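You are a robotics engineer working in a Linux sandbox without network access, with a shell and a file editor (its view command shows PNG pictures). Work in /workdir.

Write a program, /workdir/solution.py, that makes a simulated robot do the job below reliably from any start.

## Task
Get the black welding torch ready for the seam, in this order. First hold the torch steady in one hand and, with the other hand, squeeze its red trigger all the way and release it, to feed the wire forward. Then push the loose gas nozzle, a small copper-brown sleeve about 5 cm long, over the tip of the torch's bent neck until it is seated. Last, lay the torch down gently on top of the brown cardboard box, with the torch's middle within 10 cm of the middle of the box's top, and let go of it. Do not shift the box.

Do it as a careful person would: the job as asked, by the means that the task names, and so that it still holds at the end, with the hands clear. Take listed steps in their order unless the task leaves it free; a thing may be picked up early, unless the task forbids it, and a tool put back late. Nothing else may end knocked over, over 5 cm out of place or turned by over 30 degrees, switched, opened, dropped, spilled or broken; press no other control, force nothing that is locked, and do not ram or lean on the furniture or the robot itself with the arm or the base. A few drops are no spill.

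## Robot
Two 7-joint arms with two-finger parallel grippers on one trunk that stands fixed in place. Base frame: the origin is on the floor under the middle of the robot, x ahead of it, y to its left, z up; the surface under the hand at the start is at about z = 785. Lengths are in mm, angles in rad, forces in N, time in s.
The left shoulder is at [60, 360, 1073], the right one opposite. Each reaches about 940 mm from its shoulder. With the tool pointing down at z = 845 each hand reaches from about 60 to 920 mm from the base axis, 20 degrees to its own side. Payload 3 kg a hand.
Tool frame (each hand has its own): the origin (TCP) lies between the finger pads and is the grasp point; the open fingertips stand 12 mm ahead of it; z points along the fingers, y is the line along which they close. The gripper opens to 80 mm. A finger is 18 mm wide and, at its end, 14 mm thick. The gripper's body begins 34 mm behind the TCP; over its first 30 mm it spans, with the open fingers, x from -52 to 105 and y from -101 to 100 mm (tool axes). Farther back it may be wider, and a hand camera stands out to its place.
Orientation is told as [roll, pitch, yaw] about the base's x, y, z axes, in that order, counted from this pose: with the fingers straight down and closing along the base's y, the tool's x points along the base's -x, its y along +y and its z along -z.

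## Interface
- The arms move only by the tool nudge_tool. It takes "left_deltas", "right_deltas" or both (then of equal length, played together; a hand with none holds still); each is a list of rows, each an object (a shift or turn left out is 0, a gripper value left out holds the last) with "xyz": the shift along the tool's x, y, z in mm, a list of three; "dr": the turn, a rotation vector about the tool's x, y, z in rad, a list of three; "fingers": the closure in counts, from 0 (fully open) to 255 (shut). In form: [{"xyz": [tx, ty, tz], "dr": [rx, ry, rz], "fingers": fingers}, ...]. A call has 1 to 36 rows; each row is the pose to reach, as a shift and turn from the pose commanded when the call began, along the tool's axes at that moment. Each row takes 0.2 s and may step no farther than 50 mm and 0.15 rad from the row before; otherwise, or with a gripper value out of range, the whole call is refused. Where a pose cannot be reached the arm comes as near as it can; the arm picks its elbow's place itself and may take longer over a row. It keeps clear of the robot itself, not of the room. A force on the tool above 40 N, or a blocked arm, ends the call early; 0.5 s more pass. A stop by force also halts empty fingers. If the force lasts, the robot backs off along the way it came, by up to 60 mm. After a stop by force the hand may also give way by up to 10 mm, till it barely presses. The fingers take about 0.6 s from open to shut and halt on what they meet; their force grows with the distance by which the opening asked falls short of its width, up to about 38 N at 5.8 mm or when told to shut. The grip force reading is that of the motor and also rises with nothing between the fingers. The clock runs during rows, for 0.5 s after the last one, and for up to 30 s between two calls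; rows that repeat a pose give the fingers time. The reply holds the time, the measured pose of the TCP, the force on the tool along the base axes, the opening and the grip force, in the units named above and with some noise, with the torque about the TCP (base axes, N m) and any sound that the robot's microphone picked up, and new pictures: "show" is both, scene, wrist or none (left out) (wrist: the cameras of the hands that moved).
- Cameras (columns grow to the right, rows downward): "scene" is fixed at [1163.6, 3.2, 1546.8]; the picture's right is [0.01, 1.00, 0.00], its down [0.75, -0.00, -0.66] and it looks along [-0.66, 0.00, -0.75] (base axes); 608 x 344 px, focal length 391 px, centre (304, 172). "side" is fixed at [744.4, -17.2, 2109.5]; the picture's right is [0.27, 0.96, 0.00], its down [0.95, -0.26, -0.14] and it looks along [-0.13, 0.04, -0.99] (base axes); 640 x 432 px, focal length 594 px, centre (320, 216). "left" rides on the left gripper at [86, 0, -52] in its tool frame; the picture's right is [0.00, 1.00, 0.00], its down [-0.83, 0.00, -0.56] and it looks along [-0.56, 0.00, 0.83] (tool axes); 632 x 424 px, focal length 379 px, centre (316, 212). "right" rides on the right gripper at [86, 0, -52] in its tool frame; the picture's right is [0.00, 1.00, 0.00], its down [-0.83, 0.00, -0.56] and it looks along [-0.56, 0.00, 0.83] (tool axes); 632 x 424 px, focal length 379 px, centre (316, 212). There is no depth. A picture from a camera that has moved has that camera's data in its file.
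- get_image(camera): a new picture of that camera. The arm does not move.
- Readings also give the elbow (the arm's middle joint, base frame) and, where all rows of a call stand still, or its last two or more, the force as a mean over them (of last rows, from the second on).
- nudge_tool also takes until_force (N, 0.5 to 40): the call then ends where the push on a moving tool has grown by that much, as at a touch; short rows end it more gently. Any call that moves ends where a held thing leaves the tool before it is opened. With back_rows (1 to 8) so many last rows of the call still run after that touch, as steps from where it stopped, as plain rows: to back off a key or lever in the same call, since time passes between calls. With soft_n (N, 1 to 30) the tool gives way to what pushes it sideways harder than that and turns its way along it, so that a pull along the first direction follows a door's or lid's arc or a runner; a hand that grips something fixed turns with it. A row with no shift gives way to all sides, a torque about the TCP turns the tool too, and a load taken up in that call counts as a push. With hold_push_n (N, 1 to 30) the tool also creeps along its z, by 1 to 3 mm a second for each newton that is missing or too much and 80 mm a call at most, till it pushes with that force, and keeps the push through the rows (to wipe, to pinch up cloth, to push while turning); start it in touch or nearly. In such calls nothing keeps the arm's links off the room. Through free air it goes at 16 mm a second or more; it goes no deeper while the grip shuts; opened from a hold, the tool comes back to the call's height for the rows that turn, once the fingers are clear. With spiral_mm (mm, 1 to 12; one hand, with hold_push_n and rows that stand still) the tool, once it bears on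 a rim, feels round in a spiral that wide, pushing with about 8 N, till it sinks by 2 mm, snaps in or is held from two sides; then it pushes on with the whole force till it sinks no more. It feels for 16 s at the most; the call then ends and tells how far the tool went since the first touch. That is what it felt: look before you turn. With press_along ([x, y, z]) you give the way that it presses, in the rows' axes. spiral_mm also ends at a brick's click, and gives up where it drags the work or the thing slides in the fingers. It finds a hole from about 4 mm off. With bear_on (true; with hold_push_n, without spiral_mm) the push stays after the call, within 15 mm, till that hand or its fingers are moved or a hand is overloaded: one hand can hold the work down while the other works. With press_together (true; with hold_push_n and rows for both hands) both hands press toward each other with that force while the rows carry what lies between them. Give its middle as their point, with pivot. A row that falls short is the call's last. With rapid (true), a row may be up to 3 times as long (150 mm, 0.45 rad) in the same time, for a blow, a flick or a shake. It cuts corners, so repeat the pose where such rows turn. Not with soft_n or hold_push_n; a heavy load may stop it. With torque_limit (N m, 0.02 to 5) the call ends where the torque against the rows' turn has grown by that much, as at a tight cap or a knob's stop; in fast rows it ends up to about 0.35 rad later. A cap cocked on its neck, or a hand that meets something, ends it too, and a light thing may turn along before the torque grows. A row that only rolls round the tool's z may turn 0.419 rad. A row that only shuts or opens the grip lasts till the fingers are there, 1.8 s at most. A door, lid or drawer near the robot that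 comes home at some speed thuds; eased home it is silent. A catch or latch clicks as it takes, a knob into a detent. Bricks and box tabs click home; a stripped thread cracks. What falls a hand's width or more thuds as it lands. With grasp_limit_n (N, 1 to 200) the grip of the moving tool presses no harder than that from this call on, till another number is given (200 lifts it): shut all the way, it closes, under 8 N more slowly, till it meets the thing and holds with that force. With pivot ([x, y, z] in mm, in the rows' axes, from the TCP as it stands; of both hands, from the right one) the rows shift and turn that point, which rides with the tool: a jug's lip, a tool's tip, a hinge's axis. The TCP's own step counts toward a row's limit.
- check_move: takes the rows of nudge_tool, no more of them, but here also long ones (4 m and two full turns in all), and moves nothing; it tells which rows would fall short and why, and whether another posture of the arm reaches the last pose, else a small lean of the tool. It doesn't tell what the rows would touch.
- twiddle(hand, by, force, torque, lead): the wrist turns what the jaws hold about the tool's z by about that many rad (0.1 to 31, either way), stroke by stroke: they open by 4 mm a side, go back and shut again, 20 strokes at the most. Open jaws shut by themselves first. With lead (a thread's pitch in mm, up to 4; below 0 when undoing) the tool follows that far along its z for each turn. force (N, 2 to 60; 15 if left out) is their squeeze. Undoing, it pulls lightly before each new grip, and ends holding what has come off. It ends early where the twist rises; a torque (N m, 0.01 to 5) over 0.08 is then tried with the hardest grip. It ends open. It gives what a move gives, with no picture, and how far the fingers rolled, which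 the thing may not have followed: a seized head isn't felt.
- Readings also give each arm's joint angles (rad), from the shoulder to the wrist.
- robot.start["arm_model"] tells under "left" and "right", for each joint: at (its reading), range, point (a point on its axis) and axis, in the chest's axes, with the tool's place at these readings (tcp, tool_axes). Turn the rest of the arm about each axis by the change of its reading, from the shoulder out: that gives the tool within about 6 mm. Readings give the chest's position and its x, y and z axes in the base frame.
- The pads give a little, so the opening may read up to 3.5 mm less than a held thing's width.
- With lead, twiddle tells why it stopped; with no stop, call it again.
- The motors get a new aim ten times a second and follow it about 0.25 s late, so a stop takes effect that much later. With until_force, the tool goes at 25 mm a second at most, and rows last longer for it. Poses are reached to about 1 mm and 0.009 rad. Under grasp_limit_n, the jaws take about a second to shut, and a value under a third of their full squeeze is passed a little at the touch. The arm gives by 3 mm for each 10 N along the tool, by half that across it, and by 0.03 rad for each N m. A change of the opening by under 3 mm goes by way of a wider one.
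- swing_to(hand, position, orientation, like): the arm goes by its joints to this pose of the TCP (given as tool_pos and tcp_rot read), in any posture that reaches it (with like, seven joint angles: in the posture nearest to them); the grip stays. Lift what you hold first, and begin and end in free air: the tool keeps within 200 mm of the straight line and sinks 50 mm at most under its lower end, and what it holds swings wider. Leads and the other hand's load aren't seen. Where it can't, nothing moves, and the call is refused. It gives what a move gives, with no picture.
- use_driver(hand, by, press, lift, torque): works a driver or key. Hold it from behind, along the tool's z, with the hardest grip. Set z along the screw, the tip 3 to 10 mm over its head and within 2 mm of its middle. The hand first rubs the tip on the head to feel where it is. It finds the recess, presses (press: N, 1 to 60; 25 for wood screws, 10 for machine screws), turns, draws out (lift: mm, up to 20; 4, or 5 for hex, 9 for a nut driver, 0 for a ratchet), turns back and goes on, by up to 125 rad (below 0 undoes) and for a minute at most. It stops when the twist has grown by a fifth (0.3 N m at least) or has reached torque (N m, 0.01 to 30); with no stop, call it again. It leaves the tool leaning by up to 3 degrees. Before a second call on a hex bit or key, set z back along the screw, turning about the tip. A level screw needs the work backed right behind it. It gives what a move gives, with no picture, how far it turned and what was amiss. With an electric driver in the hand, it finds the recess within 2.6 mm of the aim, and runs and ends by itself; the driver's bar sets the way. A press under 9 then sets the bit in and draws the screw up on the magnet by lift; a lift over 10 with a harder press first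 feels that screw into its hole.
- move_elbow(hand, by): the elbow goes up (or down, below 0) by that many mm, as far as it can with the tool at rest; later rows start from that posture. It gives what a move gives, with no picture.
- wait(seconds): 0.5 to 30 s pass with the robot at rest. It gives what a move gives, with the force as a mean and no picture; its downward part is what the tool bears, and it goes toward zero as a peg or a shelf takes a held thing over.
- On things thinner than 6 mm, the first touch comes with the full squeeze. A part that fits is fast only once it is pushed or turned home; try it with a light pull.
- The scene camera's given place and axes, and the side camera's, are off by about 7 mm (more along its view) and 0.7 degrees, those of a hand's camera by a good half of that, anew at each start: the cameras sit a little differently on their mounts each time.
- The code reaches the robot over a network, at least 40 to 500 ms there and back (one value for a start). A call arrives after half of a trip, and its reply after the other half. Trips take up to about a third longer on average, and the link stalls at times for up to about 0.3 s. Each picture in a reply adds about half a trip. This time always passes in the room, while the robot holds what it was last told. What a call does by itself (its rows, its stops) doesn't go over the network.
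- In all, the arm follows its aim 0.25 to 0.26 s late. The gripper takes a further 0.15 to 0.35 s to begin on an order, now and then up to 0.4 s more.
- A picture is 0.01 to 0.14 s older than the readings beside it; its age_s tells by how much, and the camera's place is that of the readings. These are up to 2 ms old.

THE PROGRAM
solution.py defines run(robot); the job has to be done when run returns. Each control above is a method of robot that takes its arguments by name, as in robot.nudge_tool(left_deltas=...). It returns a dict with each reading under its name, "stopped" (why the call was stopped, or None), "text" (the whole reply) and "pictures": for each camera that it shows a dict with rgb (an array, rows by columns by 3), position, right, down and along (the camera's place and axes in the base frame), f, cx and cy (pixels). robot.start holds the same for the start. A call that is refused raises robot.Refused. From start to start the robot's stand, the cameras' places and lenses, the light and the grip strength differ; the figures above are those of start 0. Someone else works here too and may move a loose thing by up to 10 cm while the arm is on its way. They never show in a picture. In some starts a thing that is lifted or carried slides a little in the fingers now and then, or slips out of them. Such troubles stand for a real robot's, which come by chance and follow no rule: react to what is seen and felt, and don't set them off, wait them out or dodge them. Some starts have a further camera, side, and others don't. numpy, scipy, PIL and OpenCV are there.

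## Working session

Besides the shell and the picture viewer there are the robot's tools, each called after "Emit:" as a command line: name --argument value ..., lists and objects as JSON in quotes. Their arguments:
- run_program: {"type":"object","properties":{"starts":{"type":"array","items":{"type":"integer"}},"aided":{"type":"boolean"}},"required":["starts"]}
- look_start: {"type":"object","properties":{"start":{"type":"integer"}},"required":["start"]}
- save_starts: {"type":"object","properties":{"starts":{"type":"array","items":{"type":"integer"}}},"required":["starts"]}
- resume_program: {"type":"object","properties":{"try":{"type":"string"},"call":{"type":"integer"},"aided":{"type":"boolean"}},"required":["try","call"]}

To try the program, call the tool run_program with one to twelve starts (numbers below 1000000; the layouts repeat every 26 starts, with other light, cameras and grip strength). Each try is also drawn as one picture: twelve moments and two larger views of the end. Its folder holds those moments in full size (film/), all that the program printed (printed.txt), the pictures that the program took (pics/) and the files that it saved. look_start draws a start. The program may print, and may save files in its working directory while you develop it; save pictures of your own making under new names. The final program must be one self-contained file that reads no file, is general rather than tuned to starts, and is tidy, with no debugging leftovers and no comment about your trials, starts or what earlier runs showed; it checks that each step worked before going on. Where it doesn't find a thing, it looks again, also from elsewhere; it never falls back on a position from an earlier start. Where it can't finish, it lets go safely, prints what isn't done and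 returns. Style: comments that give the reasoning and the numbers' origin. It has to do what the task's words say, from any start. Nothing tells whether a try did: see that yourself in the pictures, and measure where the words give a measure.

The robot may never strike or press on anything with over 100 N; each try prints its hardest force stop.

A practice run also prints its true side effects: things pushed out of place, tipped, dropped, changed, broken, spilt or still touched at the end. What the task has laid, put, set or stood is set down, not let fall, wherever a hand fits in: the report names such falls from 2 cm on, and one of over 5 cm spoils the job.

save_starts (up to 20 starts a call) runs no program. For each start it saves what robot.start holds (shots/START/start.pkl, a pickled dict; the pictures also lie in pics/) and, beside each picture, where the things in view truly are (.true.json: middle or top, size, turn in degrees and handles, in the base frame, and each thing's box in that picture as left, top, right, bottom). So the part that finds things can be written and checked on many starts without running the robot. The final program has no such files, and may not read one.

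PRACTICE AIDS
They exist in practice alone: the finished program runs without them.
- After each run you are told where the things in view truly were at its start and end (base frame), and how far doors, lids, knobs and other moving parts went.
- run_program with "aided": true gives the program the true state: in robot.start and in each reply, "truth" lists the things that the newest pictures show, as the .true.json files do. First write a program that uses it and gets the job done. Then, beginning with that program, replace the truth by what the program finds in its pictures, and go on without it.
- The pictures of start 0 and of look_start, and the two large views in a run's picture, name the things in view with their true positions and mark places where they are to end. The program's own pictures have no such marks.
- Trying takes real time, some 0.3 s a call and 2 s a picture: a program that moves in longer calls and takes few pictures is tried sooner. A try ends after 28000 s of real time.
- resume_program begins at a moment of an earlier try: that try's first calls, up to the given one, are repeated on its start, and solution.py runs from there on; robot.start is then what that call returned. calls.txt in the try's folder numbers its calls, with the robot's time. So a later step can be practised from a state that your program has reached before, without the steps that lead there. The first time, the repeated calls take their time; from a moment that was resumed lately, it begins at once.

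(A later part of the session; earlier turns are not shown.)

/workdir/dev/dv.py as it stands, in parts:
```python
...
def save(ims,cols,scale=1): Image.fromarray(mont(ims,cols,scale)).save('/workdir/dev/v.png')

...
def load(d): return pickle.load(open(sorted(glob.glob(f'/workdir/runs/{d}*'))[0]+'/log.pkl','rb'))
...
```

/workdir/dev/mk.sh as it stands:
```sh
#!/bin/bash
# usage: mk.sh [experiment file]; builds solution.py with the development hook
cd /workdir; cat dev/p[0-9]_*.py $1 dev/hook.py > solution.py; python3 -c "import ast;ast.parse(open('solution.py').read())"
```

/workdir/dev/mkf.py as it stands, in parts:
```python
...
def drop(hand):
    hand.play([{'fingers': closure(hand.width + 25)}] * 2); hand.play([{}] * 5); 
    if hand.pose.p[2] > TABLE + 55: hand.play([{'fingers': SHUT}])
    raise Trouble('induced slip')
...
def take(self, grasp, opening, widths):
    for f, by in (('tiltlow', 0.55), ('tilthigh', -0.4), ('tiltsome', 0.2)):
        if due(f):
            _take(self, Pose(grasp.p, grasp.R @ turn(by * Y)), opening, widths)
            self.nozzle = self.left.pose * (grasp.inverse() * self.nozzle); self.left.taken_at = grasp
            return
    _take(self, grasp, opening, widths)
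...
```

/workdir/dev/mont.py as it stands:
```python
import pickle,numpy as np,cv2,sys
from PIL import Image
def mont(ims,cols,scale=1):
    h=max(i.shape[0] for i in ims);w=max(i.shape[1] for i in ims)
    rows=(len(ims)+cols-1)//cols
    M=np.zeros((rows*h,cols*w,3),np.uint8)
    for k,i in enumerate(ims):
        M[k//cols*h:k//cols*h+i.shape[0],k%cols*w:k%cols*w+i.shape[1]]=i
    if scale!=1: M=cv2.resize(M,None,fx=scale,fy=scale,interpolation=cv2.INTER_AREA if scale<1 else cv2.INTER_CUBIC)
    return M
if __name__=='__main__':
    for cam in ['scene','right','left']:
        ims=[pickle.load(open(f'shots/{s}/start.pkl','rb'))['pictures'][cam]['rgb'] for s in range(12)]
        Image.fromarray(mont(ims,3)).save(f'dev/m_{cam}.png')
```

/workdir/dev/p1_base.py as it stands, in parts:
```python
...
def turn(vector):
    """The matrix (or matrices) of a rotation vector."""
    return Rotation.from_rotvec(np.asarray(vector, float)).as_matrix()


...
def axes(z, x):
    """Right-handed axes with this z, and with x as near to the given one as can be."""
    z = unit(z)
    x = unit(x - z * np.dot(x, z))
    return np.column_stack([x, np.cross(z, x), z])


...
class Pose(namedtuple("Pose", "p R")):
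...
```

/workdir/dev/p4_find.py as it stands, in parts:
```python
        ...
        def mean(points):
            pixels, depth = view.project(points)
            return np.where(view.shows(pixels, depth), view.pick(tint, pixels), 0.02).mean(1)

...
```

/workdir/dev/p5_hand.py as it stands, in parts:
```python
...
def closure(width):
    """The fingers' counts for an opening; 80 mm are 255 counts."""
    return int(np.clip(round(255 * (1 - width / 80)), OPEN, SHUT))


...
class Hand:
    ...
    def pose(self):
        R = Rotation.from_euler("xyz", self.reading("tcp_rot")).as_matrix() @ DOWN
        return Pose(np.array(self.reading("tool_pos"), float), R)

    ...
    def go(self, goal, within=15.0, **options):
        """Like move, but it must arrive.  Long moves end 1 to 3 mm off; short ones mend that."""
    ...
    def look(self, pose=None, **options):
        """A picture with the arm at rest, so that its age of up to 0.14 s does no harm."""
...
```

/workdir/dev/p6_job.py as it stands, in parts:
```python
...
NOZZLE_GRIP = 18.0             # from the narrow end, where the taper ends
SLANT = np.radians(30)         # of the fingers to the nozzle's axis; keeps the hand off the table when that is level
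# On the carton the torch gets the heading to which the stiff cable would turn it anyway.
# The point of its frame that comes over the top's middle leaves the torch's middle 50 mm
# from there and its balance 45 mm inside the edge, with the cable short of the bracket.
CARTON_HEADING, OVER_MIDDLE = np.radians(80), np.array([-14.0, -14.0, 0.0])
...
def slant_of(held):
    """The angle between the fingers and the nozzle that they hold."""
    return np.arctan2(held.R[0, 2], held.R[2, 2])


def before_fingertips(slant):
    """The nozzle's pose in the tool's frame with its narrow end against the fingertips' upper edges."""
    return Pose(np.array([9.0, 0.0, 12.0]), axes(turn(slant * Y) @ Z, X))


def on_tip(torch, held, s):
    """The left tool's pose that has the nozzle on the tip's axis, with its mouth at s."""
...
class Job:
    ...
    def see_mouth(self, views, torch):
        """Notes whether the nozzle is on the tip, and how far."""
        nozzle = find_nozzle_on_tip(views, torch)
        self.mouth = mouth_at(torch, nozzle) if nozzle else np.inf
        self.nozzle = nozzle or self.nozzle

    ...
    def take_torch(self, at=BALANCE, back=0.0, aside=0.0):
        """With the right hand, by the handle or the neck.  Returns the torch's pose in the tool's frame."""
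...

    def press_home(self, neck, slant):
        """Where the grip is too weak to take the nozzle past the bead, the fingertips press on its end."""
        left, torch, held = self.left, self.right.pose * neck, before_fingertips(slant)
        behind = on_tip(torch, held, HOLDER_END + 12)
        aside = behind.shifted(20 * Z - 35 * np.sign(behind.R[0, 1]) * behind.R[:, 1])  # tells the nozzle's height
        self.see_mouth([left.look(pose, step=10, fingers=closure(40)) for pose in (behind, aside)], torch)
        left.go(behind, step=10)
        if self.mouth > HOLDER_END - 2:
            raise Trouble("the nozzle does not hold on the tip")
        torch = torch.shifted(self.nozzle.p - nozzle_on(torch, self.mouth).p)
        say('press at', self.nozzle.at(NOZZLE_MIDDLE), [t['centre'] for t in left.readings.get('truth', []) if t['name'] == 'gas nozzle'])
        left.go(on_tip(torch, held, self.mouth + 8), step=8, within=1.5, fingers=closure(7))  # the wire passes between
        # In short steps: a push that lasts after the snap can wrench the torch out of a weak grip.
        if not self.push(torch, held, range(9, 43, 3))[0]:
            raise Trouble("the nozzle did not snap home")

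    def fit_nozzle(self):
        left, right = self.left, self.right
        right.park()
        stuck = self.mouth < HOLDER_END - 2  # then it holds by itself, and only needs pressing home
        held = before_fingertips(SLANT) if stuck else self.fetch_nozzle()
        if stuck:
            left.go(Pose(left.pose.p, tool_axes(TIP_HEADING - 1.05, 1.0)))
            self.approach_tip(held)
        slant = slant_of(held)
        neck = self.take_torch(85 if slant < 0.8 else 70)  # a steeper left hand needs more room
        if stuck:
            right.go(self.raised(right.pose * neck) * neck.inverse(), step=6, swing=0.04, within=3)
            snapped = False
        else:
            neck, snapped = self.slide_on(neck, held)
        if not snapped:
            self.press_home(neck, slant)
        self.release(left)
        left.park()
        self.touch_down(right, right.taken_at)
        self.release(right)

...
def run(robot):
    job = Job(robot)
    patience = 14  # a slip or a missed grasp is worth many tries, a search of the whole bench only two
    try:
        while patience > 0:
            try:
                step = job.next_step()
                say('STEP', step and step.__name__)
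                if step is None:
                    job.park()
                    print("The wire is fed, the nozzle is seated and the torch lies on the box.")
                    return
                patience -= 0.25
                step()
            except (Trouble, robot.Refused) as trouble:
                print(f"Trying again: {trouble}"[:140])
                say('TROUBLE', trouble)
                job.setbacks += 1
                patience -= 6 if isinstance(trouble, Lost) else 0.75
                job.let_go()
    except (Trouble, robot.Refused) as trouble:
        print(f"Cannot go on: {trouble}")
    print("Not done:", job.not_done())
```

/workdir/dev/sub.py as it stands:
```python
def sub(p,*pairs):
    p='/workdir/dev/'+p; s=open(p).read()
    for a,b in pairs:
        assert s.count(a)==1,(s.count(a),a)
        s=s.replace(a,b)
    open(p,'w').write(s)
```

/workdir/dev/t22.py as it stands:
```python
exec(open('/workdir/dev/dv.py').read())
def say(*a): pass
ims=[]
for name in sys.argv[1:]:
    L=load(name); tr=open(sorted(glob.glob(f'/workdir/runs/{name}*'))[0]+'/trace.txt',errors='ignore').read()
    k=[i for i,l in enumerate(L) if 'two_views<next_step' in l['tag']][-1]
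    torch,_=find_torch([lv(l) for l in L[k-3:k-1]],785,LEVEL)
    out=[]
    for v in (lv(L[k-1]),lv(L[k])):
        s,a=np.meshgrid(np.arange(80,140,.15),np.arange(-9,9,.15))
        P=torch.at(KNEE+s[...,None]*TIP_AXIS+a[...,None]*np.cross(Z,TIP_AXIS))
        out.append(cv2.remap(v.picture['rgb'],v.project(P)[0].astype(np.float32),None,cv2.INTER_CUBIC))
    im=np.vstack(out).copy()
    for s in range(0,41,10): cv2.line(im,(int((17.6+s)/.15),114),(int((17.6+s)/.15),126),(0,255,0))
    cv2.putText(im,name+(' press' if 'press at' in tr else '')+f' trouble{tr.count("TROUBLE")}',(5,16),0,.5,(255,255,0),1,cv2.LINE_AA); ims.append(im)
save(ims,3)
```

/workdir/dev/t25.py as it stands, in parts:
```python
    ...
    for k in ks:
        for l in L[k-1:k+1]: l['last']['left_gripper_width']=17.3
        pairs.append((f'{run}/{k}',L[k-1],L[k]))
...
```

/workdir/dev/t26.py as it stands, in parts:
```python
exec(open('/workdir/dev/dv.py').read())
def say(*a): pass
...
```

View /workdir/dev/v.png

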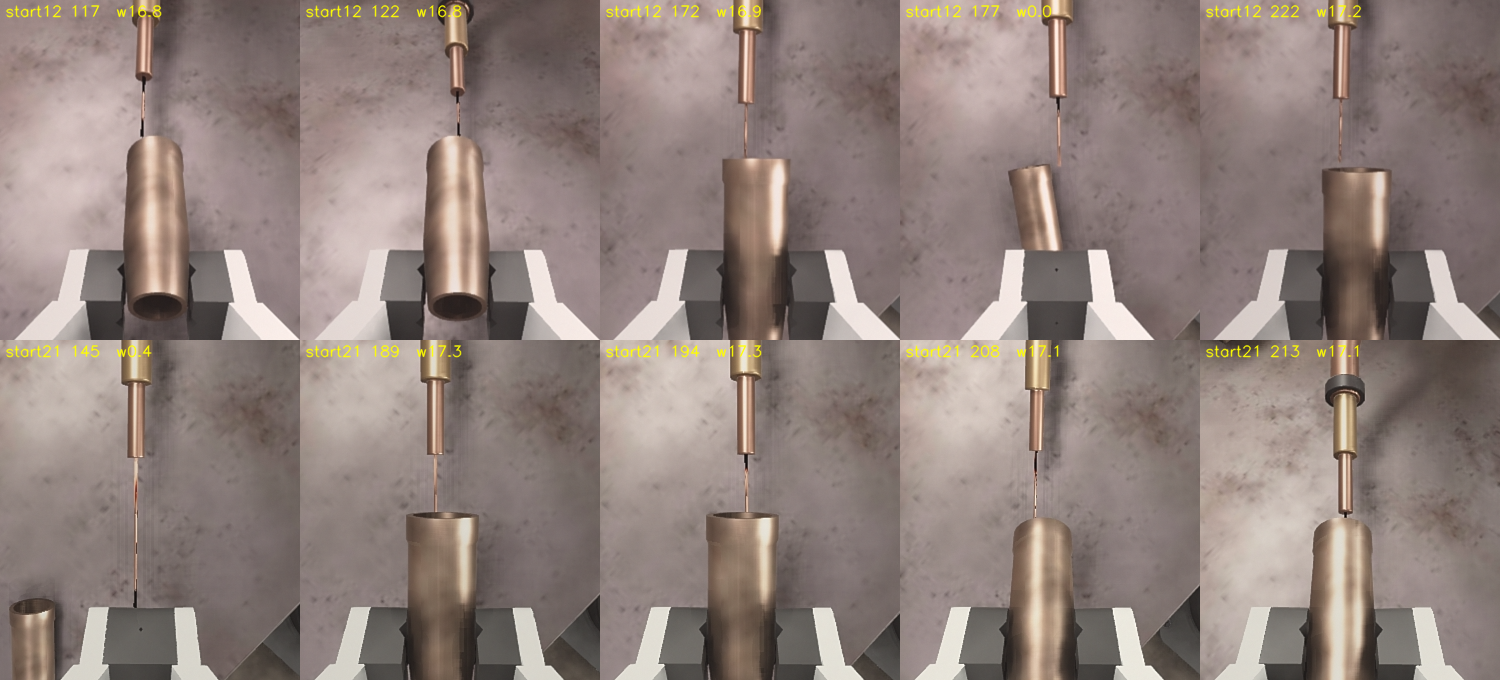

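```bash
cd /workdir && cat > dev/t28.py <<'E'
import glob,re,numpy as np
num=r'-?\d+\.?\d*'
rows=[]
for f in sorted(glob.glob('runs/0[23]*/trace.txt')):
    edge=None; last=None; drop=None
    for l in open(f,errors='ignore'):
        m=re.match(r'\s*# survey ('+num+r') ('+num+')',l)
        if m: edge=float(m.group(2))
        m=re.match(r'\s*\d+\s+\S+ l (\S+)\s+n\d+\s*\[([^\]]*)\].* w ('+num+')',l)
        if m: 
            w=float(m.group(3)); p=np.array(m.group(2).split(),float)
            if last is not None and 14<last<20 and (w<5 or 'drop' in m.group(1)): drop=(p,m.group(1))
            last=w
        m=re.match(r'\s*# seek nozzle \[([^\]]*)\] \[[^\]]*\] ('+num+')',l)
        if m and drop and float(m.group(2))>0.75 and edge:
            q=np.array(m.group(1).split(),float)
            rows.append((f[5:-10],drop[1],drop[0][0]-edge,drop[0][2]-785,q[0]-edge,np.linalg.norm((q-drop[0])[:2]))); drop=None
    if drop: print('never found again',f,drop)
for r in sorted(rows,key=lambda r:r[4])[:14]: print(r[0],r[1],np.round(r[2:]))
a=np.array([r[2:] for r in rows]); print(len(a),a.mean(0),a.std(0),np.sort(a[:,3]).round())
E
python3 dev/t28.py
```

```text
never found again runs/020_start202/trace.txt (array([525.2, 230.2, 860.1]), 'fit_nozzle')
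never found again runs/020_start203/trace.txt (array([621.4, 164.4, 834.5]), 'let_go')
never found again runs/022_start0/trace.txt (array([487.9, 298.2, 848.5]), 'fit_nozzle')
never found again runs/022_start203/trace.txt (array([607.4, 176.5, 848.9]), 'fit_nozzle')
never found again runs/026_start3/trace.txt (array([547.9,  88.1, 823.4]), 'drop<push')
never found again runs/027_start8/trace.txt (array([548.7, 158.7, 825.6]), 'drop<mtip')
never found again runs/028_start14/trace.txt (array([541.7,  46.1, 825.6]), 'drop<push')
never found again runs/029_start18/trace.txt (array([545.4,  40.7, 824.5]), 'drop<push')
never found again runs/029_start20/trace.txt (array([549.3, 145.9, 822.8]), 'drop<push')
never found again runs/035_start2/trace.txt (array([530.6,  58.1, 831.9]), 'drop<mtip')
never found again runs/035_start4/trace.txt (array([550.2, 144.2, 822.9]), 'drop<push')
never found again runs/037_start11/trace.txt (array([599.6, 168.6, 834. ]), 'drop<carry')
never found again runs/037_start14/trace.txt (array([546.3,  42.8, 826.8]), 'drop<push')
037_start16 slide_on<fit_nozzle [59. 56. 25. 47.]
034_start410 measure_tip<slide_on [58. 83. 34. 73.]
035_start8 drop<mtip [45. 50. 35. 14.]
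027_start9 drop<mtip [47. 48. 35. 18.]
026_start2 drop<mtip [87. 45. 35. 79.]
037_start16 carry<carry [87. 50. 37. 63.]
035_start3 drop<mtip [49. 47. 40. 12.]
037_start16 carry<carry [78. 50. 42. 53.]
037_start12 drop<mtip [40. 49. 46.  9.]
028_start16 carry<carry [61. 51. 47. 18.]
037_start12 measure_tip<mtip [58. 80. 48. 18.]
028_start9 drop<mtip [60. 80. 49. 17.]
027_start7 measure_tip<mtip [101.  87.  52.  62.]
028_start9 carry<carry [61. 49. 53. 14.]
54 [96.88851852 54.2462963  91.9187037  29.80241872] [45.87348518 10.88525528 53.97504746 19.1967404 ] [ 9.  9. 10. 11. 12. 13. 13. 14. 14. 14. 15. 15. 15. 15. 15. 16. 16. 16.
 17. 17. 18. 18. 18. 19. 19. 20. 21. 23. 23. 23. 24. 24. 24. 27. 27. 31.
 39. 40. 42. 42. 43. 44. 47. 48. 48. 53. 55. 58. 62. 63. 65. 73. 77. 79.]
```

```bash
cd /workdir && sed -i "s/'two_views<next_step' in l\['tag'\]/'two_views<next_step' in l['tag'] or 'two_views<check_tip' in l['tag']/" dev/t22.py && sed -i 's/save(ims,3)/save(ims,4)/' dev/t22.py && python3 dev/t22.py $(ls runs | grep ^037)
```

```text
(no output)
```

View /workdir/dev/v.png

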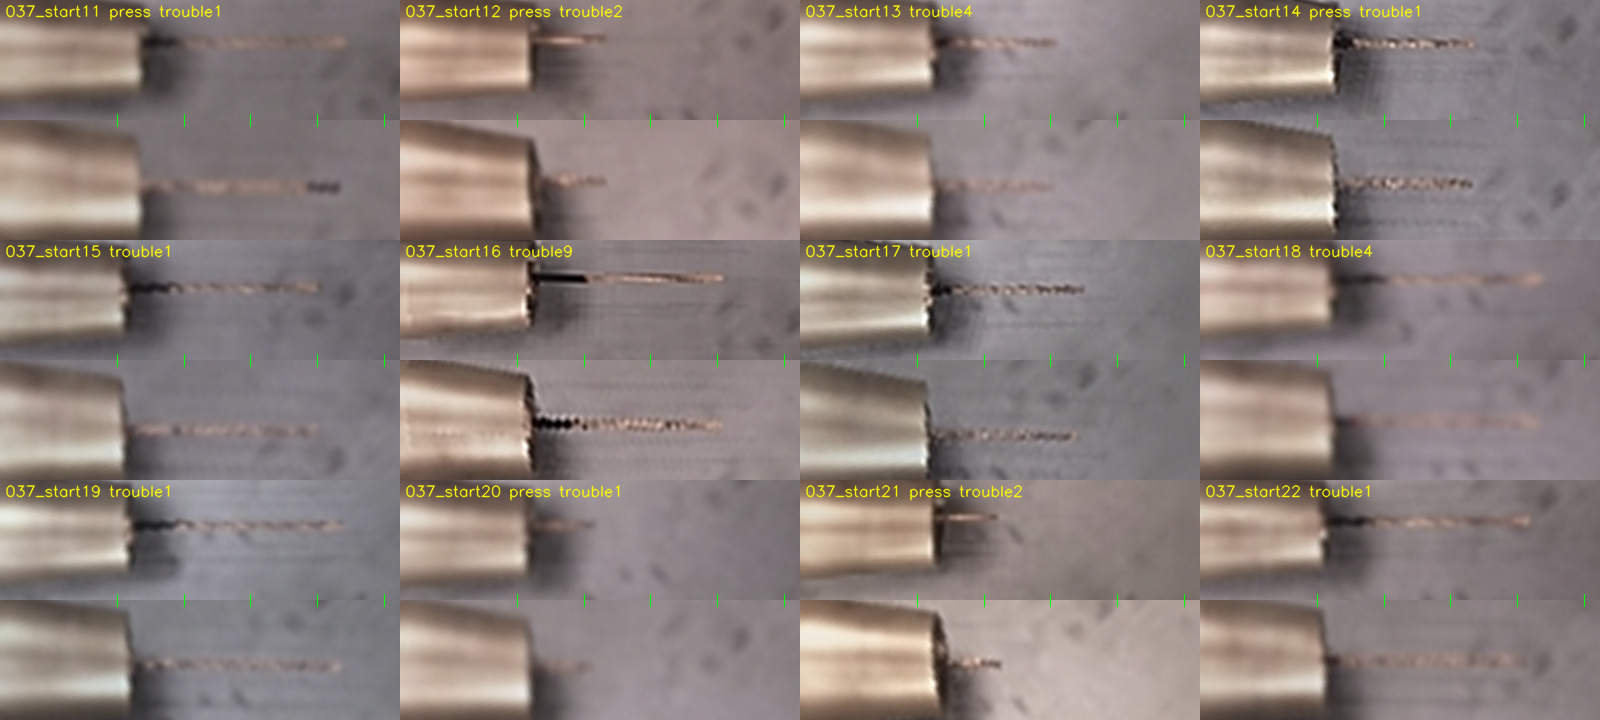

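```bash
cd /workdir && cat > dev/t27.py <<'E'
exec(open('/workdir/dev/dv.py').read())
ims=[]
for name in sys.argv[1:]:
    L=load(name)
    for k in [i for i,l in enumerate(L) if 'press_home' in l['tag']][-2:]:
        im=L[k]['pic']['rgb'][20:360,130:500].copy()
        cv2.putText(im,name[4:]+' '+L[k]['tag'][:4]+' w%.1f'%L[k]['last']['left_gripper_width'],(5,16),0,.5,(255,255,0),1,cv2.LINE_AA); ims.append(im)
save(ims,4)
E
python3 dev/t27.py 037_start11 037_start12 037_start20 037_start21; grep -a -A32 "# entered" runs/037_start20/trace.txt | cut -c1-140 | sed -e 's/  */ /g'
```

```text
 # entered 66.53 None
158 371.9 l push<push n21 [568.1 119.7 837.1] [ 0 33 134] F [-8.3, 12.9, -0.1] T [0.12, 0.02, -0.1] w 17.5 19.8 
159 373.3 l force<push n4 [568.1 119.6 837.1] [ 0 33 134] F [-8.5, 11.4, 0.0] T [0.13, -0.01, -0.06] w 17.5 19.8 
 # push 24 15.13 22.48 
160 375.1 l push<push n6 [561.7 124.9 837.5] [ 0 34 134] F [-2.0, 2.5, 0.6] T [0.06, 0.04, 0.0] w 17.5 20.1 
161 376.5 l grip<slide_on n2 [561.7 123.9 837.4] [ 0 34 134] F [1.5, 0.0, 0.3] T [0.0, 0.01, 0.01] w 30.6 0.1 
162 379.4 l press_home<fit_nozzle n11 [502.6 185.2 836.6] [ 0 34 134] F [0.4, -0.9, -0.1] T [-0.02, 0.01, -0.01] w 39.1 0.1 
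163 380.4 l press_home<fit_nozzle n2 [502.7 185.1 836.7] [ 0 34 134] F [-0.2, 0.2, 0.5] T [0.02, 0.0, 0.0] w 39.1 0.1 pic 
164 382.2 l press_home<fit_nozzle n6 [474.9 161.5 855.5] [ 0 34 133] F [0.2, -0.9, 0.0] T [-0.03, 0.01, 0.0] w 39.1 0.0 
165 383.3 l press_home<fit_nozzle n2 [474.9 161.6 855.3] [ 0 34 133] F [-0.8, 1.1, 0.9] T [-0.01, -0.03, -0.01] w 39.1 0.1 pic 
 # on tip 53.81 53.62 score 5.86 0.72
166 385.5 l press_home<fit_nozzle n7 [503.6 186.2 834.9] [ 0 34 133] F [-0.4, -0.3, -0.5] T [-0.02, 0.03, -0.04] w 39.1 0.0 
 # press at [551.8 134.86 832.34] [[552.0, 135.0, 830.0]]
167 387.1 l press_home<fit_nozzle n5 [517.6 170.5 837. ] [ 0 34 134] F [0.0, -0.1, 0.5] T [0.01, 0.0, 0.02] w 7.0 0.2 
168 388.1 l press_home<fit_nozzle n2 [517.6 171.5 836.2] [ 0 34 134] F [-1.1, -0.1, 0.0] T [-0.03, -0.05, 0.02] w 7.0 0.1 
169 389.1 l press_home<fit_nozzle n2 [519.3 170.2 836. ] [ 0 34 133] F [0.4, 0.1, 0.3] T [0.02, -0.03, -0.02] w 7.0 0.0 
170 392.3 l push<push n13 [533.3 156.9 835.4] [ 0 34 134] F [-11.1, 13.4, 0.4] T [-0.01, 0.04, 0.03] w 7.3 0.8 
171 393.7 l force<push n4 [533.3 156.8 835.4] [ 0 34 134] F [-10.6, 12.6, -0.4] T [0.09, 0.07, 0.0] w 7.3 0.5 
 # push 9 16.7 41.68 
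172 395.1 l push<push n4 [534.6 155. 835.1] [ 0 33 134] F [-10.6, 14.2, -0.3] T [0.1, 0.07, 0.04] w 7.5 0.7 
173 396.6 l force<push n4 [534.6 155. 835.1] [ 0 33 134] F [-11.1, 14.8, -0.6] T [0.08, 0.01, 0.03] w 7.5 0.6 
 # push 12 18.38 39.49 
174 398.0 l push<push n4 [537.5 152.2 835.7] [ 0 33 134] F [-11.7, 14.4, -1.3] T [0.08, 0.06, 0.01] w 7.5 1.0 
175 399.4 l force<push n4 [537.5 152.2 835.8] [ 0 33 134] F [-11.2, 14.7, 0.4] T [0.11, 0.09, 0.05] w 7.5 1.3 
 # push 15 18.95 35.46 
176 400.8 l push<push n4 [540. 151.5 834.8] [ 0 33 134] F [-11.5, 14.7, -0.9] T [0.09, 0.03, -0.04] w 7.4 1.0 
177 402.2 l force<push n4 [540. 151.5 834.8] [ 0 33 134] F [-11.8, 13.7, -0.3] T [0.08, 0.06, 0.0] w 7.4 0.6 
 # push 18 18.19 33.24 
178 403.6 l push<push n4 [542.1 149.5 834.9] [ 0 33 134] F [-12.2, 13.4, -0.1] T [0.06, 0.08, 0.0] w 7.1 0.5 
179 405.0 l force<push n4 [542.1 149.5 834.9] [ 0 33 134] F [-12.0, 15.9, -0.7] T [0.07, 0.07, -0.03] w 7.1 0.5 
 # push 21 18.62 30.35 
180 406.4 l push<push n4 [543.7 147.4 835.3] [ 0 33 134] F [-13.4, 16.4, -1.1] T [0.1, 0.07, 0.0] w 7.1 0.8 ['heard: snap
181 407.8 l force<push n4 [543.7 147.4 835.4] [ 0 33 134] F [-11.7, 16.0, -0.7] T [0.06, 0.08, 0.0] w 7.1 0.5 
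```

View /workdir/dev/v.png

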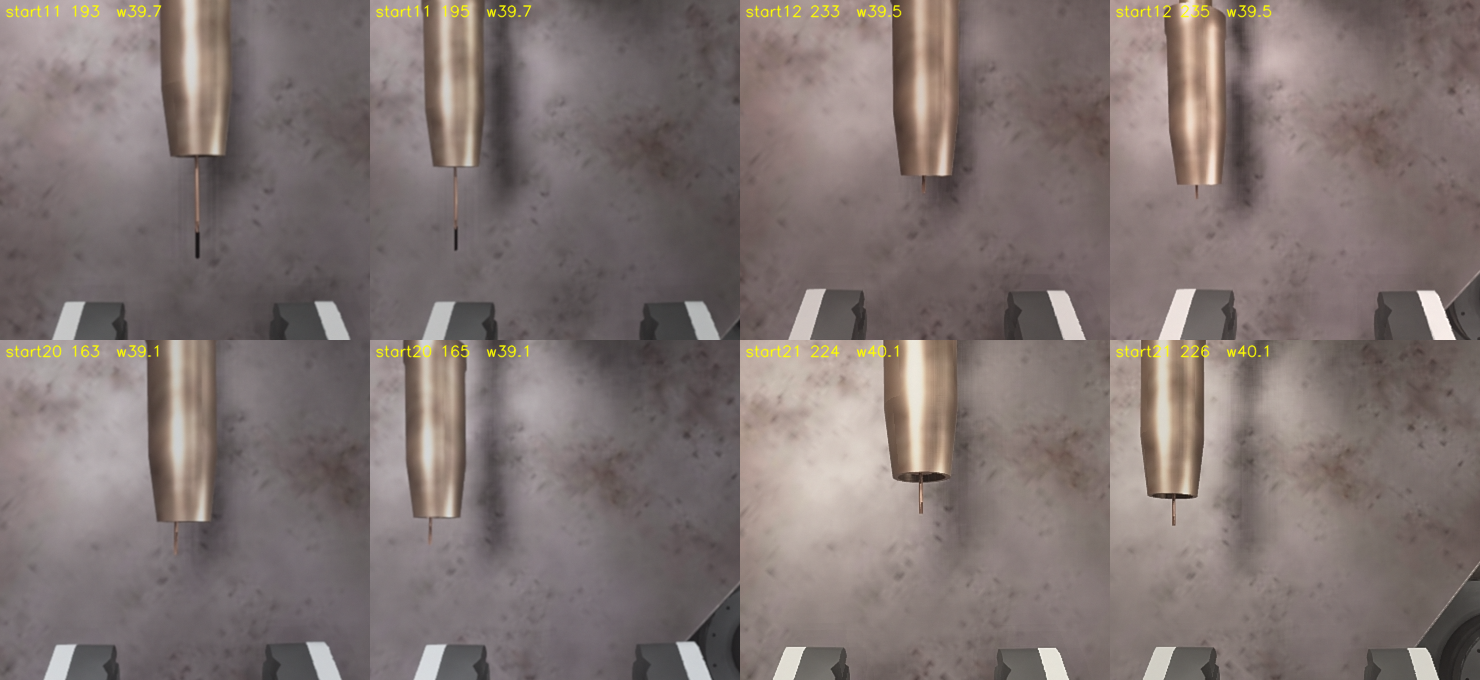

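```bash
cd /workdir && cat > dev/ed.py <<'E'
import sys; sys.path.insert(0,'/workdir/dev')
from sub import sub
sub('p6_job.py',
('''def before_fingertips(slant):
    """The nozzle's pose in the tool's frame with its narrow end against the fingertips' upper edges."""
    return Pose(np.array([9.0, 0.0, 12.0]), axes(turn(slant * Y) @ Z, X))


''',''),
('''keeps the hand off the table when that is level
''','''keeps the hand off the table when that is level
# The nozzle's pose in the tool's frame with its narrow end against the fingertips' upper edges.
BEFORE_FINGERTIPS = Pose(np.array([9.0, 0.0, 12.0]), turn(SLANT * Y))
'''),
('''    def press_home(self, neck, slant):''','''    def press_home(self, neck):'''),
('''self.right.pose * neck, before_fingertips(slant)
''','''self.right.pose * neck, BEFORE_FINGERTIPS
'''),
('''        self.see_mouth([left.look(pose, step=10, fingers=closure(40)) for pose in (behind, aside)], torch)
''','''        left.go(Pose(behind.p, left.pose.R), step=10, fingers=closure(40))
        self.see_mouth([left.look(pose, step=10) for pose in (behind, aside)], torch)
'''),
('''before_fingertips(SLANT) if stuck''','''BEFORE_FINGERTIPS if stuck'''),
('''        slant = slant_of(held)
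        neck = self.take_torch(85 if slant < 0.8 else 70)''','''        neck = self.take_torch(85 if slant_of(held) < 0.8 else 70)'''),
('''self.press_home(neck, slant)''','''self.press_home(neck)'''),
('''    patience = 14  #''','''    patience = 25  #'''),
('''patience -= 6 if''','''patience -= 11 if'''),
)
E
python3 dev/ed.py && python3 - <<'E'
exec(open('/workdir/dev/dv.py').read())
print(BEFORE_FINGERTIPS.R, axes(turn(SLANT*Y)@Z,X))
E
python3 dev/mkf.py 12:wait 20:carry3 21:carry2 1:carry3,grip21 2:carry3,grip20 3:carry2,grip22 4:carry3,grip21 5:wait,grip21 6:tilthigh2 7:tiltsome,grip21 && sed -i "s/('tilthigh', -0.4)/('tilthigh', -0.4), ('tilthigh2', -0.2)/" dev/faults.py && dev/mk.sh dev/faults.py
```

```text
[[ 0.866  0.     0.5  ]
 [ 0.     1.     0.   ]
 [-0.5    0.     0.866]] [[ 0.866 -0.     0.5  ]
 [ 0.     1.     0.   ]
 [-0.5    0.     0.866]]
```

Emit:
run_program --starts '[12,20,21,1,2,3,4,5,6]' --aided true

```text
start 12: the program ran to its end; ended at 586 s after 252 calls; force stops 0; side effects: none; picture: runs/038_start12/film.png
truly, at the start (base frame, mm): welding torch middle [532.0, -74.0, 804.0], turned -90.0 degrees; torch trigger middle [552.0, -84.0, 803.0], turned to -0.0 degrees (shut 0.0, open 8.0); wire carton middle [790.0, -10.0, 820.0], turned -90.0 degrees; gas nozzle middle [600.0, 220.0, 811.0], turned -90.0 degrees; angle bracket middle [787.0, -200.0, 804.0], turned -90.0 degrees; fillet base plate middle [770.0, -200.0, 787.0], turned -90.0 degrees; butt joint plate middle [764.0, 240.0, 787.0], turned -90.0 degrees; butt joint plate middle [816.0, 240.0, 787.0], turned -90.0 degrees; box section offcut middle [830.0, 442.0, 812.0], turned 0.0 degrees; near frame rail middle [945.0, -158.0, 869.0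], turned -90.0 degrees; square tube middle [964.0, 411.0, 865.0], turned 0.0 degrees
truly, at the end (base frame, mm): welding torch middle [735.0, 12.0, 865.0], turned -134.0 degrees; torch trigger middle [742.0, -9.0, 867.0], turned to -0.0 degrees (shut 0.0, open 8.0); wire carton middle [790.0, -10.0, 820.0], turned -90.0 degrees; torch cable middle [504.0, -590.0, 777.0]; gas nozzle middle [729.0, 181.0, 859.0], turned 45.0 degrees; box section offcut middle [830.0, 442.0, 812.0], turned 0.0 degrees; butt joint plate middle [764.0, 240.0, 787.0], turned -90.0 degrees; angle bracket middle [787.0, -200.0, 804.0], turned -90.0 degrees; fillet base plate middle [770.0, -200.0, 787.0], turned -90.0 degrees; butt joint plate middle [816.0, 240.0, 787.0], turned -90.0 degrees
truly, parts that move: torch trigger turns from 0 (shut) to 8 (open) degrees: -0 at the start, -0 to 8 on the way, -0 at the end; near clamp arm turns from 0 (shut) to 85 (open) degrees: 1.3 at the start, 1.3 to 1.3 on the way, 1.3 at the end
Trying again: induced slip
The wire is fed, the nozzle is seated and the torch lies on the box.

start 20: the program ran to its end; ended at 529 s after 234 calls; force stops 0; side effects: none; picture: runs/038_start20/film.png
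truly, at the start (base frame, mm): welding torch middle [532.0, -74.0, 804.0], turned -90.0 degrees; torch trigger middle [552.0, -84.0, 803.0], turned to -0.0 degrees (shut 0.0, open 8.0); wire carton middle [790.0, -10.0, 820.0], turned -90.0 degrees; gas nozzle middle [600.0, 220.0, 811.0], turned -90.0 degrees; butt joint plate middle [764.0, 240.0, 787.0], turned -90.0 degrees; butt joint plate middle [816.0, 240.0, 787.0], turned -90.0 degrees; box section offcut middle [830.0, 442.0, 812.0], turned 0.0 degrees; angle bracket middle [787.0, -200.0, 804.0], turned -90.0 degrees; fillet base plate middle [770.0, -200.0, 787.0], turned -90.0 degrees; square tube middle [964.0, 412.0, 865.0], turned 0.0 degrees; square tube middle [967.0, 433.0, 865.0], turned 0.0 degrees; square tube middle [970.0, 454.0, 865.0], turned 0.0 degrees
truly, at the end (base frame, mm): welding torch middle [736.0, 11.0, 865.0], turned -134.0 degrees; torch trigger middle [743.0, -10.0, 867.0], turned to -0.0 degrees (shut 0.0, open 8.0); wire carton middle [790.0, -10.0, 820.0], turned -90.0 degrees; torch cable middle [504.0, -590.0, 777.0]; gas nozzle middle [731.0, 178.0, 860.0], turned 47.0 degrees; box section offcut middle [830.0, 442.0, 812.0], turned 0.0 degrees; butt joint plate middle [764.0, 240.0, 787.0], turned -90.0 degrees; angle bracket middle [787.0, -200.0, 804.0], turned -90.0 degrees; fillet base plate middle [770.0, -200.0, 787.0], turned -90.0 degrees; butt joint plate middle [816.0, 240.0, 787.0], turned -90.0 degrees
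truly, parts that move: torch trigger turns from 0 (shut) to 8 (open) degrees: -0 at the start, -0 to 8 on the way, -0 at the end
Trying again: induced slip
The wire is fed, the nozzle is seated and the torch lies on the box.

start 21: the program ran to its end; ended at 496 s after 217 calls; force stops 0; side effects: none; picture: runs/038_start21/film.png
truly, at the start (base frame, mm): welding torch middle [581.0, -124.0, 804.0], turned -90.0 degrees; torch trigger middle [602.0, -134.0, 803.0], turned to -0.0 degrees (shut 0.0, open 8.0); wire carton middle [840.0, -60.0, 820.0], turned -90.0 degrees; gas nozzle middle [650.0, 170.0, 811.0], turned -90.0 degrees; butt joint plate middle [814.0, 190.0, 787.0], turned -90.0 degrees; butt joint plate middle [866.0, 190.0, 787.0], turned -90.0 degrees; angle bracket middle [837.0, -250.0, 804.0], turned -90.0 degrees; fillet base plate middle [820.0, -250.0, 787.0], turned -90.0 degrees; box section offcut middle [880.0, 392.0, 812.0], turned 0.0 degrees; square tube middle [1014.0, 361.0, 865.0], turned 0.0 degrees
truly, at the end (base frame, mm): welding torch middle [782.0, -38.0, 865.0], turned -135.0 degrees; torch trigger middle [788.0, -59.0, 867.0], turned to -0.0 degrees (shut 0.0, open 8.0); wire carton middle [840.0, -60.0, 820.0], turned -90.0 degrees; torch cable middle [552.0, -640.0, 776.0]; gas nozzle middle [778.0, 129.0, 859.0], turned 47.0 degrees; fillet base plate middle [820.0, -250.0, 787.0], turned -90.0 degrees; angle bracket middle [837.0, -250.0, 804.0], turned -90.0 degrees; box section offcut middle [880.0, 392.0, 812.0], turned 0.0 degrees; butt joint plate middle [814.0, 190.0, 787.0], turned -90.0 degrees
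truly, parts that move: torch trigger turns from 0 (shut) to 8 (open) degrees: -0 at the start, -0 to 8 on the way, -0 at the end; near clamp arm turns from 0 (shut) to 85 (open) degrees: 1.3 at the start, 1.3 to 1.3 on the way, 1.3 at the end; near clamp handle turns from 0 (shut) to 60 (open) degrees: -0 at the start, -0 to -0 on the way, -0 at the end
Trying again: induced slip
The wire is fed, the nozzle is seated and the torch lies on the box.

start 1: the program ran to its end; ended at 567 s after 231 calls; force stops 0; side effects: none; picture: runs/038_start1/film.png
truly, at the start (base frame, mm): welding torch middle [581.0, -124.0, 804.0], turned -90.0 degrees; torch trigger middle [602.0, -134.0, 803.0], turned to -0.0 degrees (shut 0.0, open 8.0); wire carton middle [840.0, -60.0, 820.0], turned -90.0 degrees; gas nozzle middle [650.0, 170.0, 811.0], turned -90.0 degrees; angle bracket middle [837.0, -250.0, 804.0], turned -90.0 degrees; fillet base plate middle [820.0, -250.0, 787.0], turned -90.0 degrees; butt joint plate middle [814.0, 190.0, 787.0], turned -90.0 degrees; butt joint plate middle [866.0, 190.0, 787.0], turned -90.0 degrees; near frame rail middle [995.0, -208.0, 869.0], turned -90.0 degrees
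truly, at the end (base frame, mm): welding torch middle [784.0, -40.0, 865.0], turned -133.0 degrees; torch trigger middle [791.0, -60.0, 867.0], turned to -0.0 degrees (shut 0.0, open 8.0); wire carton middle [840.0, -60.0, 820.0], turned -90.0 degrees; torch cable middle [555.0, -640.0, 776.0]; gas nozzle middle [775.0, 129.0, 859.0], turned 47.0 degrees; fillet base plate middle [820.0, -250.0, 787.0], turned -90.0 degrees; angle bracket middle [837.0, -250.0, 804.0], turned -90.0 degrees; box section offcut middle [880.0, 392.0, 812.0], turned 0.0 degrees; butt joint plate middle [814.0, 190.0, 787.0], turned -90.0 degrees
truly, parts that move: torch trigger turns from 0 (shut) to 8 (open) degrees: -0 at the start, -0 to 8 on the way, -0 at the end; near clamp arm turns from 0 (shut) to 85 (open) degrees: 1.3 at the start, 1.3 to 1.3 on the way, 1.3 at the end; near clamp handle turns from 0 (shut) to 60 (open) degrees: -0 at the start, -0 to -0 on the way, -0 at the end
Trying again: induced slip
The wire is fed, the nozzle is seated and the torch lies on the box.

start 2: the program ran to its end; ended at 546 s after 241 calls; force stops 0; side effects: none; picture: runs/038_start2/film.png
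truly, at the start (base frame, mm): welding torch middle [531.0, -174.0, 804.0], turned -90.0 degrees; torch trigger middle [551.0, -184.0, 803.0], turned to -0.0 degrees (shut 0.0, open 8.0); wire carton middle [790.0, -110.0, 820.0], turned -90.0 degrees; gas nozzle middle [600.0, 120.0, 811.0], turned -90.0 degrees; butt joint plate middle [764.0, 140.0, 787.0], turned -90.0 degrees; butt joint plate middle [816.0, 140.0, 787.0], turned -90.0 degrees; box section offcut middle [830.0, 342.0, 812.0], turned 0.0 degrees; square tube middle [964.0, 311.0, 865.0], turned 0.0 degrees; square tube middle [967.0, 333.0, 865.0], turned 0.0 degrees; fillet base plate middle [770.0, -300.0, 787.0], turned -90.0 degrees; angle bracket middle [787.0, -300.0, 804.0], turned -90.0 degrees; square tube middle [970.0, 354.0, 865.0], turned 0.0 degrees
truly, at the end (base frame, mm): welding torch middle [732.0, -89.0, 865.0], turned -134.0 degrees; torch trigger middle [739.0, -110.0, 867.0], turned to -0.0 degrees (shut 0.0, open 8.0); wire carton middle [790.0, -110.0, 820.0], turned -90.0 degrees; angle bracket middle [787.0, -300.0, 804.0], turned -90.0 degrees; fillet base plate middle [770.0, -300.0, 787.0], turned -90.0 degrees; box section offcut middle [830.0, 342.0, 812.0], turned 0.0 degrees; torch cable middle [502.0, -690.0, 776.0]; gas nozzle middle [727.0, 79.0, 859.0], turned 45.0 degrees; butt joint plate middle [764.0, 140.0, 787.0], turned -90.0 degrees
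truly, parts that move: torch trigger turns from 0 (shut) to 8 (open) degrees: -0 at the start, -0 to 8 on the way, -0 at the end
Trying again: induced slip
The wire is fed, the nozzle is seated and the torch lies on the box.

start 3: the program ran to its end; ended at 641 s after 285 calls; force stops 0; side effects: none; picture: runs/038_start3/film.png
truly, at the start (base frame, mm): welding torch middle [532.0, -124.0, 804.0], turned -90.0 degrees; torch trigger middle [552.0, -134.0, 803.0], turned to -0.0 degrees (shut 0.0, open 8.0); wire carton middle [790.0, -60.0, 820.0], turned -90.0 degrees; gas nozzle middle [600.0, 170.0, 811.0], turned -90.0 degrees; angle bracket middle [787.0, -250.0, 804.0], turned -90.0 degrees; fillet base plate middle [770.0, -250.0, 787.0], turned -90.0 degrees; butt joint plate middle [764.0, 190.0, 787.0], turned -90.0 degrees; butt joint plate middle [816.0, 190.0, 787.0], turned -90.0 degrees; box section offcut middle [830.0, 392.0, 812.0], turned 0.0 degrees; near frame rail middle [946.0, -208.0, 869.0], turned -90.0 degrees; torch cable middle [497.0, -662.0, 778.0]; near clamp arm middle [969.0, -481.0, 900.0], turned to 1.3 degrees (shut 0.0, open 85.0); square tube middle [964.0, 362.0, 865.0], turned 0.0 degrees; square tube middle [967.0, 383.0, 865.0], turned 0.0 degrees
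truly, at the end (base frame, mm): welding torch middle [735.0, -37.0, 865.0], turned -134.0 degrees; torch trigger middle [742.0, -57.0, 867.0], turned to -0.0 degrees (shut 0.0, open 8.0); wire carton middle [790.0, -60.0, 820.0], turned -90.0 degrees; torch cable middle [505.0, -639.0, 777.0]; box section offcut middle [830.0, 392.0, 812.0], turned 0.0 degrees; angle bracket middle [787.0, -250.0, 804.0], turned -90.0 degrees; fillet base plate middle [770.0, -250.0, 787.0], turned -90.0 degrees; gas nozzle middle [729.0, 131.0, 860.0], turned 48.0 degrees; butt joint plate middle [764.0, 190.0, 787.0], turned -90.0 degrees; butt joint plate middle [816.0, 190.0, 787.0], turned -90.0 degrees
truly, parts that move: torch trigger turns from 0 (shut) to 8 (open) degrees: -0 at the start, -0 to 8 on the way, -0 at the end; near clamp arm turns from 0 (shut) to 85 (open) degrees: 1.3 at the start, 1.3 to 1.3 on the way, 1.3 at the end; near clamp handle turns from 0 (shut) to 60 (open) degrees: -0 at the start, -0 to -0 on the way, -0 at the end
Trying again: induced slip
Trying again: stopped in row 7 (left hand): the held thing left the tool; the commanded pose is now the measured one
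The wire is fed, the nozzle is seated and the torch lies on the box.

start 4: the program ran to its end; ended at 538 s after 235 calls; force stops 0; side effects: none; picture: runs/038_start4/film.png
truly, at the start (base frame, mm): welding torch middle [532.0, -74.0, 804.0], turned -90.0 degrees; torch trigger middle [552.0, -84.0, 803.0], turned to -0.0 degrees (shut 0.0, open 8.0); wire carton middle [790.0, -10.0, 820.0], turned -90.0 degrees; gas nozzle middle [600.0, 220.0, 811.0], turned -90.0 degrees; butt joint plate middle [764.0, 240.0, 787.0], turned -90.0 degrees; angle bracket middle [787.0, -200.0, 804.0], turned -90.0 degrees; fillet base plate middle [770.0, -200.0, 787.0], turned -90.0 degrees; butt joint plate middle [816.0, 240.0, 787.0], turned -90.0 degrees; box section offcut middle [830.0, 442.0, 812.0], turned 0.0 degrees; near frame rail middle [945.0, -158.0, 869.0], turned -90.0 degrees; torch cable middle [497.0, -612.0, 778.0]; near clamp arm middle [969.0, -431.0, 900.0], turned to 1.3 degrees (shut 0.0, open 85.0); square tube middle [964.0, 411.0, 865.0], turned 0.0 degrees; square tube middle [967.0, 433.0, 865.0], turned 0.0 degrees; square tube middle [970.0, 454.0, 865.0], turned 0.0 degrees
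truly, at the end (base frame, mm): welding torch middle [732.0, 12.0, 865.0], turned -132.0 degrees; torch trigger middle [739.0, -9.0, 867.0], turned to -0.0 degrees (shut 0.0, open 8.0); wire carton middle [790.0, -10.0, 820.0], turned -90.0 degrees; torch cable middle [506.0, -590.0, 777.0]; gas nozzle middle [721.0, 180.0, 859.0], turned 48.0 degrees; box section offcut middle [830.0, 442.0, 812.0], turned 0.0 degrees; butt joint plate middle [764.0, 240.0, 787.0], turned -90.0 degrees; angle bracket middle [787.0, -200.0, 804.0], turned -90.0 degrees; fillet base plate middle [770.0, -200.0, 787.0], turned -90.0 degrees; butt joint plate middle [816.0, 240.0, 787.0], turned -90.0 degrees
truly, parts that move: torch trigger turns from 0 (shut) to 8 (open) degrees: -0 at the start, -0 to 8 on the way, -0 at the end; near clamp arm turns from 0 (shut) to 85 (open) degrees: 1.3 at the start, 1.3 to 1.3 on the way, 1.3 at the end
Trying again: induced slip
The wire is fed, the nozzle is seated and the torch lies on the box.

start 5: the program ran to its end; ended at 632 s after 265 calls; force stops 0; side effects: none; picture: runs/038_start5/film.png
truly, at the start (base frame, mm): welding torch middle [582.0, -124.0, 804.0], turned -90.0 degrees; torch trigger middle [602.0, -134.0, 803.0], turned to -0.0 degrees (shut 0.0, open 8.0); wire carton middle [840.0, -60.0, 820.0], turned -90.0 degrees; gas nozzle middle [650.0, 170.0, 811.0], turned -90.0 degrees; fillet base plate middle [820.0, -250.0, 787.0], turned -90.0 degrees; angle bracket middle [837.0, -250.0, 804.0], turned -90.0 degrees; torch cable middle [547.0, -662.0, 778.0]
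truly, at the end (base frame, mm): welding torch middle [787.0, -40.0, 865.0], turned -134.0 degrees; torch trigger middle [794.0, -61.0, 867.0], turned to -0.0 degrees (shut 0.0, open 8.0); wire carton middle [840.0, -60.0, 820.0], turned -90.0 degrees; torch cable middle [555.0, -640.0, 777.0]; gas nozzle middle [782.0, 128.0, 860.0], turned 44.0 degrees; fillet base plate middle [820.0, -250.0, 787.0], turned -90.0 degrees; angle bracket middle [837.0, -250.0, 804.0], turned -90.0 degrees; box section offcut middle [880.0, 392.0, 812.0], turned 0.0 degrees; butt joint plate middle [814.0, 190.0, 787.0], turned -90.0 degrees
truly, parts that move: torch trigger turns from 0 (shut) to 8 (open) degrees: -0 at the start, -0 to 8 on the way, -0 at the end
Trying again: induced slip
The wire is fed, the nozzle is seated and the torch lies on the box.

start 6: the program ran to its end; ended at 419 s after 181 calls; force stops 0; side effects: none; picture: runs/038_start6/film.png
truly, at the start (base frame, mm): welding torch middle [531.0, -174.0, 804.0], turned -90.0 degrees; torch trigger middle [551.0, -184.0, 803.0], turned to -0.0 degrees (shut 0.0, open 8.0); wire carton middle [790.0, -110.0, 820.0], turned -90.0 degrees; gas nozzle middle [600.0, 120.0, 811.0], turned -90.0 degrees; butt joint plate middle [764.0, 140.0, 787.0], turned -90.0 degrees; angle bracket middle [787.0, -300.0, 804.0], turned -90.0 degrees; fillet base plate middle [770.0, -300.0, 787.0], turned -90.0 degrees; butt joint plate middle [816.0, 140.0, 787.0], turned -90.0 degrees; box section offcut middle [830.0, 342.0, 812.0], turned 0.0 degrees
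truly, at the end (base frame, mm): welding torch middle [733.0, -90.0, 865.0], turned -134.0 degrees; torch trigger middle [740.0, -110.0, 867.0], turned to -0.0 degrees (shut 0.0, open 8.0); wire carton middle [790.0, -110.0, 820.0], turned -90.0 degrees; angle bracket middle [787.0, -300.0, 804.0], turned -90.0 degrees; fillet base plate middle [770.0, -300.0, 787.0], turned -90.0 degrees; box section offcut middle [830.0, 342.0, 812.0], turned 0.0 degrees; torch cable middle [504.0, -690.0, 777.0]; gas nozzle middle [727.0, 78.0, 859.0], turned 54.0 degrees; butt joint plate middle [764.0, 140.0, 787.0], turned -90.0 degrees
truly, parts that move: torch trigger turns from 0 (shut) to 8 (open) degrees: -0 at the start, -0 to 8 on the way, -0 at the end; near clamp handle turns from 0 (shut) to 60 (open) degrees: -0 at the start, -0 to -0 on the way, -0 at the end
The wire is fed, the nozzle is seated and the torch lies on the box.
```

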